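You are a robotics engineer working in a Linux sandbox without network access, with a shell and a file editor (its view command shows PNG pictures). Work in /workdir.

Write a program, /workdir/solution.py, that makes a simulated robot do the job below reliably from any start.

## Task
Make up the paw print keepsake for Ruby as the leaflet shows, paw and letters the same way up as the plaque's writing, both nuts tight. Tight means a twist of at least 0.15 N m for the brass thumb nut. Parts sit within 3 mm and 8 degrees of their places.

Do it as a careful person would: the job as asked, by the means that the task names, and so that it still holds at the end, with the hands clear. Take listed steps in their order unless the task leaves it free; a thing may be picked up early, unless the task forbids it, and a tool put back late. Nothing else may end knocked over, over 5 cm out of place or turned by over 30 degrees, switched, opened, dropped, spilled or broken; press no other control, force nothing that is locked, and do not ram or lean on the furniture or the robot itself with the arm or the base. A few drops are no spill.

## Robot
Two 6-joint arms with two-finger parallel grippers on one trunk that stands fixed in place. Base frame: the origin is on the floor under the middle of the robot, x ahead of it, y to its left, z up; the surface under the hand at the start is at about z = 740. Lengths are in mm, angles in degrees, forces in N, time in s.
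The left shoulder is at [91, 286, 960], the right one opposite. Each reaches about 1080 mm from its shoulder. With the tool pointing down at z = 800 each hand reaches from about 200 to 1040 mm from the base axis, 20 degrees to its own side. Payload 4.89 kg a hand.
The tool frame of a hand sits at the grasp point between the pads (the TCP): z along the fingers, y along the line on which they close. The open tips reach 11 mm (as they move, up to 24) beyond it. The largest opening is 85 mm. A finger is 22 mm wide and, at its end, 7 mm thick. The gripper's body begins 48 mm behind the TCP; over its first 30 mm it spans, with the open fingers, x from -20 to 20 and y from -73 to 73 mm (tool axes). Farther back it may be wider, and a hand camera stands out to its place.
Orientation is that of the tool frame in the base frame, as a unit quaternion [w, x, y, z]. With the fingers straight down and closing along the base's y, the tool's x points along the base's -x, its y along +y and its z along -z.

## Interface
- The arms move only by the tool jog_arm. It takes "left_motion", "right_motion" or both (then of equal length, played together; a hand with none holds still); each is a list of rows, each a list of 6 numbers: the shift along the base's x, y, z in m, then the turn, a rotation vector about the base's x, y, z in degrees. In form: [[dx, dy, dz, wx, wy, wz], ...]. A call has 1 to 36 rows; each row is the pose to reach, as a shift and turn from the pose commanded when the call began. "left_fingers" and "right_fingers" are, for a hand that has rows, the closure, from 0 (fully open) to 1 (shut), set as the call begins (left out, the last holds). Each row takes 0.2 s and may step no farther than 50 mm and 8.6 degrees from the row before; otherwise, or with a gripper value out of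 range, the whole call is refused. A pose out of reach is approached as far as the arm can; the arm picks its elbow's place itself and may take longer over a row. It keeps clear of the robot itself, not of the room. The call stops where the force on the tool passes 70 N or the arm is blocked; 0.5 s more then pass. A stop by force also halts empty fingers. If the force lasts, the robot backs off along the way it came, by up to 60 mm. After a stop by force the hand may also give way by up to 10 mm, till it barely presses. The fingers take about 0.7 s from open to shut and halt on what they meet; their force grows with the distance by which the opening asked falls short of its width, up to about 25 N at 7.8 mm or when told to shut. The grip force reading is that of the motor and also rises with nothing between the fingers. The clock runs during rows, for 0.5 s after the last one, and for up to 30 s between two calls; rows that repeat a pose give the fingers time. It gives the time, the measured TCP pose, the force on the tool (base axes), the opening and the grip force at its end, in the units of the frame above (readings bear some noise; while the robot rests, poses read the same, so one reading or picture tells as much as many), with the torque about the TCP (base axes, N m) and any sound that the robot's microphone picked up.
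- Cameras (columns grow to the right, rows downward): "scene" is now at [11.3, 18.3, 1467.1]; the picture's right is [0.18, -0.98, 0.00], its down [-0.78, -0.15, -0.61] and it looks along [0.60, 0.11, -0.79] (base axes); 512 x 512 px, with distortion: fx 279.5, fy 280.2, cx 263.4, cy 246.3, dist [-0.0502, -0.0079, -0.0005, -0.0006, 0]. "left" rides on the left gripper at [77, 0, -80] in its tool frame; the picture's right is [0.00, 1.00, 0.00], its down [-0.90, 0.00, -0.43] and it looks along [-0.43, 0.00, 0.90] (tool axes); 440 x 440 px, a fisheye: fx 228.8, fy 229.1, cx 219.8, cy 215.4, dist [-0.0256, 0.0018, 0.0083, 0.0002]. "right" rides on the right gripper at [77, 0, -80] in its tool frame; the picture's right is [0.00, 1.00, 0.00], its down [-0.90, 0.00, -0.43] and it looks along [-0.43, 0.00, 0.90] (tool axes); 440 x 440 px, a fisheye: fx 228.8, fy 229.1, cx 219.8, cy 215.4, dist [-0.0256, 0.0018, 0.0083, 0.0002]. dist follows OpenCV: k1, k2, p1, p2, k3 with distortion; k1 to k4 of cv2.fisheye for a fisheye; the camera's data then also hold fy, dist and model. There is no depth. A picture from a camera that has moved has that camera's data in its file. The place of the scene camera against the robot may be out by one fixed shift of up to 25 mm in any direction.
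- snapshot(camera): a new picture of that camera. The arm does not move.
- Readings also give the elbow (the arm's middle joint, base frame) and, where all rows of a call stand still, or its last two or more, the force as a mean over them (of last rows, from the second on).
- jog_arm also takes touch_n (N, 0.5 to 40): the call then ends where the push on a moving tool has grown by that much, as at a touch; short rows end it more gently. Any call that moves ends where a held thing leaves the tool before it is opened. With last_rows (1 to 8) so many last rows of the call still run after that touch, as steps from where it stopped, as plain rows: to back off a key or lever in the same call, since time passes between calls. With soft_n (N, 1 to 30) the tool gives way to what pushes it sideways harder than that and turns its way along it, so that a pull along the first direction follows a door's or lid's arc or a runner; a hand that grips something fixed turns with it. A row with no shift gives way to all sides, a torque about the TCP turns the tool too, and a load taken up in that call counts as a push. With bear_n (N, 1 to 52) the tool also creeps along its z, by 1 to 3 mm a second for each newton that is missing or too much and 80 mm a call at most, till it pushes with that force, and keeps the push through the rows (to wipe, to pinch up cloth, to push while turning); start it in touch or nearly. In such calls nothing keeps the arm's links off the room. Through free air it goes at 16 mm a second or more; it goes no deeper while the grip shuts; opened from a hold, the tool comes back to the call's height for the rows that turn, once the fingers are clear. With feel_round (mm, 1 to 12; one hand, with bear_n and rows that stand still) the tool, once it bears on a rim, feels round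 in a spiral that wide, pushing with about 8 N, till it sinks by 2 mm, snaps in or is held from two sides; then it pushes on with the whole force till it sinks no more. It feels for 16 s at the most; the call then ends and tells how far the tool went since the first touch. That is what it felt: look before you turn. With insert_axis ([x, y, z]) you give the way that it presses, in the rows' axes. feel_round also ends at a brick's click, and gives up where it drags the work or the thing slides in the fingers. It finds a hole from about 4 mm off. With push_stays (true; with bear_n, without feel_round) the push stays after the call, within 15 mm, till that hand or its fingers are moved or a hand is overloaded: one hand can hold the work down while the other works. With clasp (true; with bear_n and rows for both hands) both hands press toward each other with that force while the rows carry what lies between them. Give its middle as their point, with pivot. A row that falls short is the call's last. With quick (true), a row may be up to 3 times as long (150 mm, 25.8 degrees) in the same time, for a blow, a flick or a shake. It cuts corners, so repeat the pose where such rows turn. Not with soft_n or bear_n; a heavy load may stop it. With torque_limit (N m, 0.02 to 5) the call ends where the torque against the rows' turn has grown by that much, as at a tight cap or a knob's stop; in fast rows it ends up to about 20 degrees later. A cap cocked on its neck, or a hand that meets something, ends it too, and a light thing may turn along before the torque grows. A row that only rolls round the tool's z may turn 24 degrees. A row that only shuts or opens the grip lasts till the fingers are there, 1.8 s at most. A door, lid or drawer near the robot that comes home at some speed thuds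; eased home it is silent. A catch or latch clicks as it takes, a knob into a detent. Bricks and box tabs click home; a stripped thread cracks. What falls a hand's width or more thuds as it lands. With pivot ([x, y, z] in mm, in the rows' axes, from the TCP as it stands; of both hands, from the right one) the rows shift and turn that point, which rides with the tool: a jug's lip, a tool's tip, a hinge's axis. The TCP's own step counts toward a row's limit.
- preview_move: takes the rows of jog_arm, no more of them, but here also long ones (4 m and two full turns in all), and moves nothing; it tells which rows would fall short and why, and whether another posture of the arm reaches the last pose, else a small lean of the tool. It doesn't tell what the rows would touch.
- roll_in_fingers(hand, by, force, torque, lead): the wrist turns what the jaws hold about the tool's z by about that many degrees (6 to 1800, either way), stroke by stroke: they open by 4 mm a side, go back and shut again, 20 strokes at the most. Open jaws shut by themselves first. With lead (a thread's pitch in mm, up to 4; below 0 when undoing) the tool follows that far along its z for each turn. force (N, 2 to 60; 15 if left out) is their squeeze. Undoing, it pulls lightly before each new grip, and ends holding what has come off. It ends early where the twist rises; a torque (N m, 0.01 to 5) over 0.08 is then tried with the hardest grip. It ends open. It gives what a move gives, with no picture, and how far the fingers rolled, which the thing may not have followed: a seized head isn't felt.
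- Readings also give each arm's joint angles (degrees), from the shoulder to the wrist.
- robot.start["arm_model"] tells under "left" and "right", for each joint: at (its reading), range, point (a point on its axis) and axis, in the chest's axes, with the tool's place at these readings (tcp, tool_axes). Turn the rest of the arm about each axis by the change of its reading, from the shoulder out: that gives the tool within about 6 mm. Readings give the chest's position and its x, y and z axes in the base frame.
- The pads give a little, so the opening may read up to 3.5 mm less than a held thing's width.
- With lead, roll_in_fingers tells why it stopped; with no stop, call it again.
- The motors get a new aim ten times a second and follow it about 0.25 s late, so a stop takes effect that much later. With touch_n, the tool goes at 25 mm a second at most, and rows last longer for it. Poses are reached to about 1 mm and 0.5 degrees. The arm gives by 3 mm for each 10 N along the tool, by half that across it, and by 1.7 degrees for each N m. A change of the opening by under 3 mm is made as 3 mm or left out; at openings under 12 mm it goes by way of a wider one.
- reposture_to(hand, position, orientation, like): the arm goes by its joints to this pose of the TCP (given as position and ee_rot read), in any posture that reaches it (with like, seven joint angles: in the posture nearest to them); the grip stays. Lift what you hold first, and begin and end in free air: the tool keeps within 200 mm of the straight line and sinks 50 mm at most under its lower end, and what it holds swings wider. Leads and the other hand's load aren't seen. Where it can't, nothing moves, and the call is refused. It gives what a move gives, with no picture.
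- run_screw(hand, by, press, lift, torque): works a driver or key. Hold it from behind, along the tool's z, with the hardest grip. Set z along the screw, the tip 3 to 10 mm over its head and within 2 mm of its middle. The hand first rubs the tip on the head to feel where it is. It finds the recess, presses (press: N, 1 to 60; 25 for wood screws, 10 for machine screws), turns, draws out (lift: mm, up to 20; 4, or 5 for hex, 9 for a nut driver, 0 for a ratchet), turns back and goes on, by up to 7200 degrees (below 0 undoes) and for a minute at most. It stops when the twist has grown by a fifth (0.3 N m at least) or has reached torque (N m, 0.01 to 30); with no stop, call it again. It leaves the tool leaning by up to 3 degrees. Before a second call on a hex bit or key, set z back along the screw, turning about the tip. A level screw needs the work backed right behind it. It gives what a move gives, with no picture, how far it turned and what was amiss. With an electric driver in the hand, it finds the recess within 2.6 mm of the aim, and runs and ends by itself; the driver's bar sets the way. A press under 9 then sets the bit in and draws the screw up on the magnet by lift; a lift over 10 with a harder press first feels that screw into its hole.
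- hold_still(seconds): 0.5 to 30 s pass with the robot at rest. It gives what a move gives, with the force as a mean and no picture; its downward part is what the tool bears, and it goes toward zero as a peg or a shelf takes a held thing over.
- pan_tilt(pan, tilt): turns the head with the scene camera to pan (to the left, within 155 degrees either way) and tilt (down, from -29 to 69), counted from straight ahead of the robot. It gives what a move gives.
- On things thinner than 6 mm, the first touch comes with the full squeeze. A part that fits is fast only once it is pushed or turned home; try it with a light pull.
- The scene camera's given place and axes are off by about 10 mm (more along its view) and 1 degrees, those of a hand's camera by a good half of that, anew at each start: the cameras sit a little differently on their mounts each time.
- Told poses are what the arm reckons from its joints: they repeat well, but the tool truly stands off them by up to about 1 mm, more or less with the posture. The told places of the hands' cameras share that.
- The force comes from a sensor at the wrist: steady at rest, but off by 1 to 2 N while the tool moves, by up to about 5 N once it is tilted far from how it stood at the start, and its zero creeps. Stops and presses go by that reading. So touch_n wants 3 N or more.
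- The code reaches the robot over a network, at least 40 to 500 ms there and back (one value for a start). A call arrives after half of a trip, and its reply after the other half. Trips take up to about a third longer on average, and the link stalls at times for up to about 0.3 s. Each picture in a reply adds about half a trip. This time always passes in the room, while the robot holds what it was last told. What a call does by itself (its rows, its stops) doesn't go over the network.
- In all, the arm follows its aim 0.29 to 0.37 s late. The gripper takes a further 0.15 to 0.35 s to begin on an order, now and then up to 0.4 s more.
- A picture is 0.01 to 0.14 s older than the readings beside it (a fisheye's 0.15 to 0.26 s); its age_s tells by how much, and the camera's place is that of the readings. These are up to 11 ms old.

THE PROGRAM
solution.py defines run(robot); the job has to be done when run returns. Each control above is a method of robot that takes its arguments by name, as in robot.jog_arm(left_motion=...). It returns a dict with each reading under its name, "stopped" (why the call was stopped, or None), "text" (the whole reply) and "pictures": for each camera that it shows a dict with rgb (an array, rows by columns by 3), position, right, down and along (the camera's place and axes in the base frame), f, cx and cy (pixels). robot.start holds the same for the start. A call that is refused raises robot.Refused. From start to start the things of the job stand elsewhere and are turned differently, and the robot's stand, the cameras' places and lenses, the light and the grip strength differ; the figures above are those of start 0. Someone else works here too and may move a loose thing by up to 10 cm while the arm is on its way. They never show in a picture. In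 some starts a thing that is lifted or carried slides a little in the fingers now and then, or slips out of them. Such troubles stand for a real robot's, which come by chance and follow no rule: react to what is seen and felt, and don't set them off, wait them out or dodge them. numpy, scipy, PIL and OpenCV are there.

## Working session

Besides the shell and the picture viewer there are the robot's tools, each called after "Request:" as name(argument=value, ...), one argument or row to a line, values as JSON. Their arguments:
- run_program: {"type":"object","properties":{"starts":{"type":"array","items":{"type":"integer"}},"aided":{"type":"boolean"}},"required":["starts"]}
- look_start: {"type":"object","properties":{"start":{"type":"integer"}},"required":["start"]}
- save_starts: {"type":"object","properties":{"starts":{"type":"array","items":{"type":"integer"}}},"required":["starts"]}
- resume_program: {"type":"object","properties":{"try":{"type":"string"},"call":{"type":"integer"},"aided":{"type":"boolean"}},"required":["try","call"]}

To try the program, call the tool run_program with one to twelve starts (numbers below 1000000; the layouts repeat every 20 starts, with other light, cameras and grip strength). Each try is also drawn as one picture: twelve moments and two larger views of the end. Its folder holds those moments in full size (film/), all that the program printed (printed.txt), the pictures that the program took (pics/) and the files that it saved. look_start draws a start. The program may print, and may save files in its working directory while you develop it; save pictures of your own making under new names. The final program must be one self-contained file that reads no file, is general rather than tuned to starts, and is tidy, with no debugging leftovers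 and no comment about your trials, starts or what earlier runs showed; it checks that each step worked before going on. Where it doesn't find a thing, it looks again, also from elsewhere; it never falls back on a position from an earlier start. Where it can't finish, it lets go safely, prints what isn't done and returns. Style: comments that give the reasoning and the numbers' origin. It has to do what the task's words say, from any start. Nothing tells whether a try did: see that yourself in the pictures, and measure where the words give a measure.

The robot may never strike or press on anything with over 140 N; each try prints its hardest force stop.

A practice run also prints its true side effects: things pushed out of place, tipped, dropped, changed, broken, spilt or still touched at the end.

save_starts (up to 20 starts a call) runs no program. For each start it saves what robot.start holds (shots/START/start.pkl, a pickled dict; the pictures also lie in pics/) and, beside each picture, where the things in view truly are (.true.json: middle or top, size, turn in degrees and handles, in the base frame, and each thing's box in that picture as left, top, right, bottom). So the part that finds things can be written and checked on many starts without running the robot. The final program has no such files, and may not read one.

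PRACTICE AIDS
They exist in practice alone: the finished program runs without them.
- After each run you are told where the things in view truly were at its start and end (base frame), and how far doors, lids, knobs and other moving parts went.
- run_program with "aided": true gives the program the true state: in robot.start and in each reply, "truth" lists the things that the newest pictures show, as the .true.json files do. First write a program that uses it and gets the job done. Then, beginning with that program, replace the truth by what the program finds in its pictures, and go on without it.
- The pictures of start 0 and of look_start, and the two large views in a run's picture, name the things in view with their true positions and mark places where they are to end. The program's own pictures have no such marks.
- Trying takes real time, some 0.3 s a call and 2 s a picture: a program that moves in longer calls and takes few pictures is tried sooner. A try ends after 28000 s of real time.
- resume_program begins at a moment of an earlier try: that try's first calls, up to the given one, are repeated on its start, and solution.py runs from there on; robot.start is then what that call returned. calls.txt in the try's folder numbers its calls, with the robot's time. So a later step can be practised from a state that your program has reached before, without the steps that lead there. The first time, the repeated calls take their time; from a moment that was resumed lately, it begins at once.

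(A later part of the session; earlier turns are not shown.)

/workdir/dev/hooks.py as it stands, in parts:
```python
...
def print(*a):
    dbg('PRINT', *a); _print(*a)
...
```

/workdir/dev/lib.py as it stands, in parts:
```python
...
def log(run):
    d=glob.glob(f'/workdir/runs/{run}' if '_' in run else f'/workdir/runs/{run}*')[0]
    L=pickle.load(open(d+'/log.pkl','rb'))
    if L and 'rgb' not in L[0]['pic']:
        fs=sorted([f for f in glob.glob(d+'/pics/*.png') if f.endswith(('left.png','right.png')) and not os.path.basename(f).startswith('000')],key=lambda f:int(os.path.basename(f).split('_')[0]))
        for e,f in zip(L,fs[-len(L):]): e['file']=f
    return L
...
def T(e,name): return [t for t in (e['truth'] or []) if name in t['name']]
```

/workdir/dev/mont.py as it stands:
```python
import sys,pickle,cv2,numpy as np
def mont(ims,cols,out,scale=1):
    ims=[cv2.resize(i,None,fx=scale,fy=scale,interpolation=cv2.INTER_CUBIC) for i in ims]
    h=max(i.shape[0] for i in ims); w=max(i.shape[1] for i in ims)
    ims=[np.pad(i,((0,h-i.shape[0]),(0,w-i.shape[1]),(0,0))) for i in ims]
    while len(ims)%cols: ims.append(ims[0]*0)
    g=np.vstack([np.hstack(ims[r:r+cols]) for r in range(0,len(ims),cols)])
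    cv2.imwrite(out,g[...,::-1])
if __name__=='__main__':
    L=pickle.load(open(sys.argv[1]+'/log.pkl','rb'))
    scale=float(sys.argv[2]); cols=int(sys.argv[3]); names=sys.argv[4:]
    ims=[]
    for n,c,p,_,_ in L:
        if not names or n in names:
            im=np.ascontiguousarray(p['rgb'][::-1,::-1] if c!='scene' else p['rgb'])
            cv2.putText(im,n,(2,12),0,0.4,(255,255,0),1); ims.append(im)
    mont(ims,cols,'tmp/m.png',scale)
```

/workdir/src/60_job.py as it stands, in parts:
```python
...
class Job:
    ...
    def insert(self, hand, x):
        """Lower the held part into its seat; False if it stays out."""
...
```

```bash
cd /workdir; python3 - <<'E'
import sys; sys.path.insert(0,'dev')
from lib import *
for r in ('43','21','102','107','124','145'):
    L=log('022_start'+r)
    print(r)
    for i,e in enumerate(L[-13:]):
        q=T(e,'plaque')
        if not q: continue
        print('  ',e['name'],e['call'],q[0]['yaw'],[(t['centre'][1],(t['yaw']-q[0]['yaw'])%360) for t in sorted(T(e,'nut'),key=lambda t:t['centre'][1]) if t['centre'][2]>780])
print(T(L[-1],'nut'))
E
cat > solution.py <<'E'
import numpy as np
def run(robot):
    def show(tag,r):
        s=robot.snapshot(camera='right')
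        n=sorted([t for t in s['truth'] if 'nut' in t['name']],key=lambda t:t['centre'][1]); p=[t for t in s['truth'] if 'plaque' in t['name']]
        print(tag, r['t'], 'tq', r['right_torque'][2], 'gap', r['right_finger_gap'], 'q7', r['right_joint angles'][6], 'nut', n[0]['yaw'] if n else None, p[0]['yaw'] if p else None, r.get('fingers rolled'), (r['stopped'] or '')[:70])
    z=[0]*6
    show('start',robot.start)
    r=robot.jog_arm(right_motion=[z]*3,right_fingers=1.0); show('grip',r)
    for i in range(20):
        r=robot.jog_arm(right_motion=[[0,0,0,0,0,-3]]*2); show(f'step{i}',r)
    for tq in (0.2,0.25,0.3):
        r=robot.jog_arm(right_motion=[[0,0,0,0,0,-1.5*(i+1)] for i in range(24)],torque_limit=tq); show(f'limit{tq}',r)
E
```

```text
43
   come_over 342 -90.0 [(59.0, 182.0), (261.0, 357.0)]
   gauge_nut 347 -90.0 [(58.0, 182.0), (261.0, 357.0)]
   come_over 349 -90.0 [(32.0, 182.0), (261.0, 357.0)]
   install 363 -91.0 [(33.0, 178.0), (261.0, 358.0)]
   come_over 367 -91.0 [(33.0, 178.0), (261.0, 358.0)]
   come_over 371 -91.0 [(33.0, 178.0), (261.0, 358.0)]
   tighten 380 -91.0 [(33.0, 178.0), (261.0, 358.0)]
   come_over 396 -91.0 [(33.0, 49.0), (261.0, 358.0)]
   come_over 400 -91.0 [(33.0, 49.0), (261.0, 358.0)]
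   tighten 409 -91.0 [(33.0, 49.0), (261.0, 358.0)]
   come_over 425 -92.0 [(33.0, 332.0), (261.0, 0.0)]
   come_over 429 -92.0 [(33.0, 332.0), (261.0, 0.0)]
   tighten 438 -92.0 [(33.0, 332.0), (261.0, 0.0)]
21
   come_over 396 -90.0 [(-14.0, 183.0), (187.0, 3.0)]
   gauge_nut 401 -90.0 [(-14.0, 183.0), (187.0, 3.0)]
   come_over 403 -90.0 [(-41.0, 182.0), (187.0, 3.0)]
   install 415 -91.0 [(-40.0, 182.0), (188.0, 3.0)]
   come_over 419 -91.0 [(-40.0, 182.0), (188.0, 3.0)]
   come_over 423 -91.0 [(-40.0, 182.0), (188.0, 3.0)]
   tighten 432 -91.0 [(-40.0, 182.0), (188.0, 3.0)]
   come_over 448 -91.0 [(-40.0, 21.0), (188.0, 3.0)]
   come_over 452 -91.0 [(-40.0, 21.0), (188.0, 3.0)]
   tighten 461 -91.0 [(-40.0, 21.0), (188.0, 3.0)]
   come_over 475 -91.0 [(-40.0, 334.0), (188.0, 4.0)]
   come_over 479 -91.0 [(-40.0, 334.0), (188.0, 4.0)]
   tighten 488 -91.0 [(-40.0, 334.0), (188.0, 4.0)]
102
   pick 350 -91.0 [(197.0, 3.0)]
   pick 353 -91.0 [(197.0, 3.0)]
   pick 358 -91.0 [(197.0, 3.0)]
   come_over 362 -91.0 [(-6.0, 186.0), (197.0, 3.0)]
   gauge_nut 367 -91.0 [(-5.0, 186.0), (197.0, 3.0)]
   come_over 369 -91.0 [(-31.0, 186.0), (197.0, 3.0)]
   install 388 -88.0 [(-31.0, 183.0), (197.0, 3.0)]
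   come_over 392 -88.0 [(-31.0, 183.0), (197.0, 3.0)]
   come_over 396 -88.0 [(-31.0, 183.0), (197.0, 3.0)]
   tighten 405 -88.0 [(-31.0, 183.0), (197.0, 3.0)]
   come_over 421 -88.0 [(-31.0, 30.0), (197.0, 2.0)]
   come_over 425 -88.0 [(-31.0, 30.0), (197.0, 2.0)]
   tighten 434 -88.0 [(-31.0, 30.0), (197.0, 2.0)]
107
   pick 353 -91.0 [(257.0, 3.0)]
   pick 356 -91.0 [(257.0, 3.0)]
   pick 361 -91.0 [(257.0, 3.0)]
   come_over 365 -91.0 [(56.0, 181.0), (257.0, 3.0)]
   gauge_nut 370 -91.0 [(56.0, 181.0), (257.0, 3.0)]
   come_over 372 -91.0 [(29.0, 181.0), (257.0, 3.0)]
   install 386 -91.0 [(30.0, 180.0), (258.0, 3.0)]
   come_over 390 -91.0 [(30.0, 180.0), (258.0, 3.0)]
   come_over 394 -91.0 [(30.0, 180.0), (258.0, 3.0)]
   tighten 403 -91.0 [(30.0, 180.0), (258.0, 3.0)]
   come_over 419 -91.0 [(30.0, 81.0), (258.0, 3.0)]
   come_over 423 -91.0 [(30.0, 81.0), (258.0, 3.0)]
   tighten 432 -91.0 [(30.0, 81.0), (258.0, 3.0)]
124
   come_over 385 -90.0 [(1.0, 182.0), (203.0, 358.0)]
   gauge_nut 390 -90.0 [(1.0, 182.0), (203.0, 358.0)]
   come_over 392 -90.0 [(-25.0, 182.0), (203.0, 358.0)]
   install 407 -92.0 [(-24.0, 176.0), (204.0, 358.0)]
   come_over 411 -92.0 [(-24.0, 176.0), (204.0, 358.0)]
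   come_over 415 -92.0 [(-24.0, 176.0), (204.0, 358.0)]
   tighten 424 -92.0 [(-24.0, 176.0), (204.0, 358.0)]
   come_over 438 -92.0 [(-24.0, 170.0), (204.0, 358.0)]
   come_over 442 -92.0 [(-24.0, 170.0), (204.0, 358.0)]
   tighten 451 -92.0 [(-24.0, 170.0), (204.0, 358.0)]
   come_over 467 -92.0 [(-24.0, 170.0), (204.0, 200.0)]
   come_over 471 -92.0 [(-24.0, 170.0), (204.0, 200.0)]
   tighten 480 -92.0 [(-24.0, 170.0), (204.0, 200.0)]
145
   pick 334 -94.0 [(153.0, 344.0)]
   pick 337 -94.0 [(153.0, 344.0)]
   pick 342 -94.0 [(153.0, 344.0)]
   come_over 346 -94.0 [(-48.0, 172.0), (153.0, 344.0)]
   gauge_nut 351 -94.0 [(-48.0, 171.0), (153.0, 344.0)]
   come_over 353 -94.0 [(-74.0, 169.0), (153.0, 344.0)]
   install 370 -95.0 [(-73.0, 162.0), (154.0, 344.0)]
   come_over 374 -95.0 [(-73.0, 162.0), (154.0, 344.0)]
   come_over 378 -95.0 [(-73.0, 162.0), (154.0, 344.0)]
   tighten 387 -95.0 [(-73.0, 162.0), (154.0, 344.0)]
   come_over 403 -94.0 [(-73.0, 32.0), (154.0, 343.0)]
   come_over 407 -94.0 [(-73.0, 32.0), (154.0, 343.0)]
   tighten 416 -94.0 [(-73.0, 32.0), (154.0, 343.0)]
[{'name': 'brass thumb nut', 'centre': [622.0, -73.0, 791.0], 'size': [27.0, 27.0, 14.0], 'yaw': -62.0, 'tilt': 0, 'foot_top_z': [784.0, 798.0]}, {'name': 'brass thumb nut', 'centre': [640.0, 154.0, 791.0], 'size': [27.0, 27.0, 14.0], 'yaw': -111.0, 'tilt': 0, 'foot_top_z': [784.0, 798.0]}]
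```

Request:
resume_program(
  try="022_start43",
  call=383,
  aided=true,
)

```text
start 43: the program ran to its end; ended at 1010 s after 49 calls; force stops 0; side effects: keepsake pane is still touched; keepsake nut0 is still touched; picture: runs/024_start43/film.png
truly, at the start (base frame, mm): oak plaque middle [876.0, 137.0, 767.0], turned -7.0 degrees; paw cast middle [955.0, 470.0, 752.0], turned -90.0 degrees; red letter block middle [840.0, 370.0, 753.0], turned -82.0 degrees; yellow letter block middle [845.0, 492.0, 753.0], turned -96.0 degrees; green letter block middle [950.0, 372.0, 753.0], turned -100.0 degrees; blue letter block middle [870.0, 430.0, 753.0], turned -85.0 degrees; acrylic pane middle [960.0, -140.0, 758.0], turned -87.0 degrees; spacer sleeve middle [849.0, -50.0, 752.0], turned -87.0 degrees; spacer sleeve middle [852.0, -110.0, 752.0], turned -87.0 degrees; brass thumb nut middle [855.0, -175.0, 751.0], turned -87.0 degrees; brass thumb nut middle [858.0, -237.0, 751.0], turned -87.0 degrees; keepsake parts tray middle [898.0, -143.0, 747.0], turned -87.0 degrees
truly, at the end (base frame, mm): oak plaque middle [640.0, 145.0, 767.0], turned -91.0 degrees; paw cast middle [642.0, 212.0, 762.0], turned -91.0 degrees; red letter block middle [641.0, 158.0, 763.0], turned -92.0 degrees; yellow letter block middle [640.0, 126.0, 763.0], turned -91.0 degrees; green letter block middle [640.0, 95.0, 763.0], turned -91.0 degrees; blue letter block middle [639.0, 64.0, 763.0], turned -91.0 degrees; acrylic pane middle [641.0, 145.0, 780.0], turned -91.0 degrees; spacer sleeve middle [638.0, 32.0, 768.0], turned 109.0 degrees; spacer sleeve middle [643.0, 260.0, 768.0], turned -88.0 degrees; brass thumb nut middle [638.0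, 31.0, 791.0], turned -58.0 degrees; brass thumb nut middle [643.0, 259.0, 791.0], turned -93.0 degrees; keepsake parts tray middle [898.0, -143.0, 747.0], turned -87.0 degrees; keepsake parts tray middle [900.0, 430.0, 746.0], turned -90.0 degrees
start 963.5 tq -0.01 gap 42.3 q7 -92.6 nut 87.0 -91.0 None 
grip 965.6 tq 0.0 gap 26.9 q7 -92.7 nut 87.0 -91.0 None 
step0 966.8 tq 0.17 gap 26.9 q7 -89.9 nut 86.0 -91.0 None 
step1 968.1 tq 0.14 gap 26.9 q7 -87.0 nut 86.0 -91.0 None 
step2 969.4 tq 0.08 gap 26.9 q7 -84.0 nut 86.0 -91.0 None 
step3 970.6 tq 0.03 gap 26.9 q7 -80.8 nut 85.0 -91.0 None 
step4 971.9 tq 0.02 gap 26.2 q7 -77.7 nut 85.0 -91.0 None 
step5 973.2 tq 0.06 gap 26.2 q7 -74.7 nut 85.0 -91.0 None 
step6 974.5 tq 0.16 gap 25.9 q7 -71.8 nut 85.0 -91.0 None 
step7 975.7 tq 0.21 gap 26.2 q7 -68.9 nut 83.0 -91.0 None 
step8 977.0 tq 0.21 gap 26.2 q7 -66.1 nut 81.0 -91.0 None 
step9 978.3 tq 0.22 gap 26.2 q7 -63.2 nut 79.0 -91.0 None 
step10 979.5 tq 0.04 gap 26.2 q7 -59.6 nut 76.0 -91.0 None 
step11 980.8 tq 0.04 gap 26.2 q7 -56.9 nut 73.0 -91.0 None 
step12 982.1 tq 0.02 gap 26.2 q7 -53.7 nut 70.0 -91.0 None 
step13 983.4 tq 0.04 gap 26.2 q7 -50.6 nut 66.0 -91.0 None 
step14 984.6 tq 0.05 gap 26.2 q7 -47.8 nut 64.0 -91.0 None 
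step15 985.9 tq 0.04 gap 26.2 q7 -44.8 nut 61.0 -91.0 None 
step16 987.2 tq 0.03 gap 26.2 q7 -41.7 nut 57.0 -91.0 None 
step17 988.5 tq 0.03 gap 26.2 q7 -38.6 nut 54.0 -91.0 None 
step18 989.7 tq 0.02 gap 26.2 q7 -35.8 nut 51.0 -91.0 None 
step19 991.0 tq 0.04 gap 26.2 q7 -32.8 nut 48.0 -91.0 None 
limit0.2 996.7 tq 0.08 gap 26.2 q7 3.0 nut 13.0 -91.0 None 
limit0.25 1002.7 tq 0.08 gap 26.2 q7 38.9 nut -23.0 -91.0 None 
limit0.3 1010.1 tq 0.08 gap 26.2 q7 75.3 nut -58.0 -91.0 None
```

```bash
cd /workdir; cat > solution.py <<'E'
import numpy as np
def run(robot):
    out=open('exp.txt','w')
    keys=set(robot.start)
    def show(tag,r):
        s=robot.snapshot(camera='right')
        n=sorted([t for t in s['truth'] if 'nut' in t['name']],key=lambda t:t['centre'][1]); p=[t for t in s['truth'] if 'plaque' in t['name']]
        print(tag, r['t'], 'tq', r['right_torque'][2], 'Fz', r['right_force'][2], 'z', r['right_position'][2], 'gap', r['right_finger_gap'], 'q7', r['right_joint angles'][6], 'nut', n[0]['yaw'] if n else None, n[0]['foot_top_z'] if n else None, p[0]['yaw'] if p else None, r.get('fingers rolled'), (r['stopped'] or '')[:50], {k:r[k] for k in set(r)-keys}, file=out, flush=True)
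    z=[0]*6
    show('start',robot.start)
    r=robot.jog_arm(right_motion=[z]*3,right_fingers=1.0); show('grip',r)
    r=robot.jog_arm(right_motion=[[0,0,0,0,0,-1.5*(i+1)] for i in range(12)]); show('pre',r)
    for i in range(24):
        r=robot.jog_arm(right_motion=[[0,0,0,0,0,-1]]*2); show(f'step{i}',r)
    while r['right_joint angles'][6]<150:
        for tq in (0.06,0.1,0.14,0.18):
            r=robot.jog_arm(right_motion=[[0,0,0,0,0,-1.0*(i+1)] for i in range(8)],torque_limit=tq); show(f'limit{tq}',r)
            if r['right_joint angles'][6]>160: break
        if r['t']>1300: break
E
```

```text
(no output)
```

Request:
resume_program(
  try="022_start43",
  call=383,
  aided=true,
)

```text
start 43: the program ran to its end; ended at 1302 s after 549 calls; force stops 0; side effects: keepsake pane is still touched; keepsake nut0 is still touched; picture: runs/025_start43/film.png
truly, at the start (base frame, mm): oak plaque middle [876.0, 137.0, 767.0], turned -7.0 degrees; paw cast middle [955.0, 470.0, 752.0], turned -90.0 degrees; red letter block middle [840.0, 370.0, 753.0], turned -82.0 degrees; yellow letter block middle [845.0, 492.0, 753.0], turned -96.0 degrees; green letter block middle [950.0, 372.0, 753.0], turned -100.0 degrees; blue letter block middle [870.0, 430.0, 753.0], turned -85.0 degrees; acrylic pane middle [960.0, -140.0, 758.0], turned -87.0 degrees; spacer sleeve middle [849.0, -50.0, 752.0], turned -87.0 degrees; spacer sleeve middle [852.0, -110.0, 752.0], turned -87.0 degrees; brass thumb nut middle [855.0, -175.0, 751.0], turned -87.0 degrees; brass thumb nut middle [858.0, -237.0, 751.0], turned -87.0 degrees; keepsake parts tray middle [898.0, -143.0, 747.0], turned -87.0 degrees
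truly, at the end (base frame, mm): oak plaque middle [630.0, 146.0, 767.0], turned -98.0 degrees; paw cast middle [639.0, 212.0, 761.0], turned -98.0 degrees; red letter block middle [632.0, 159.0, 762.0], turned -98.0 degrees; yellow letter block middle [627.0, 127.0, 762.0], turned -97.0 degrees; green letter block middle [623.0, 97.0, 762.0], turned -98.0 degrees; blue letter block middle [619.0, 66.0, 762.0], turned -98.0 degrees; acrylic pane middle [629.0, 146.0, 780.0], turned -98.0 degrees; spacer sleeve middle [613.0, 34.0, 768.0], turned 102.0 degrees; spacer sleeve middle [645.0, 260.0, 768.0], turned -94.0 degrees; brass thumb nut middle [614.0, 33.0, 791.0], turned 2.0 degrees; brass thumb nut middle [645.0, 259.0, 791.0], turned -99.0 degrees; keepsake parts tray middle [898.0, -143.0, 747.0], turned -87.0 degrees; keepsake parts tray middle [900.0, 430.0, 746.0], turned -90.0 degrees
```

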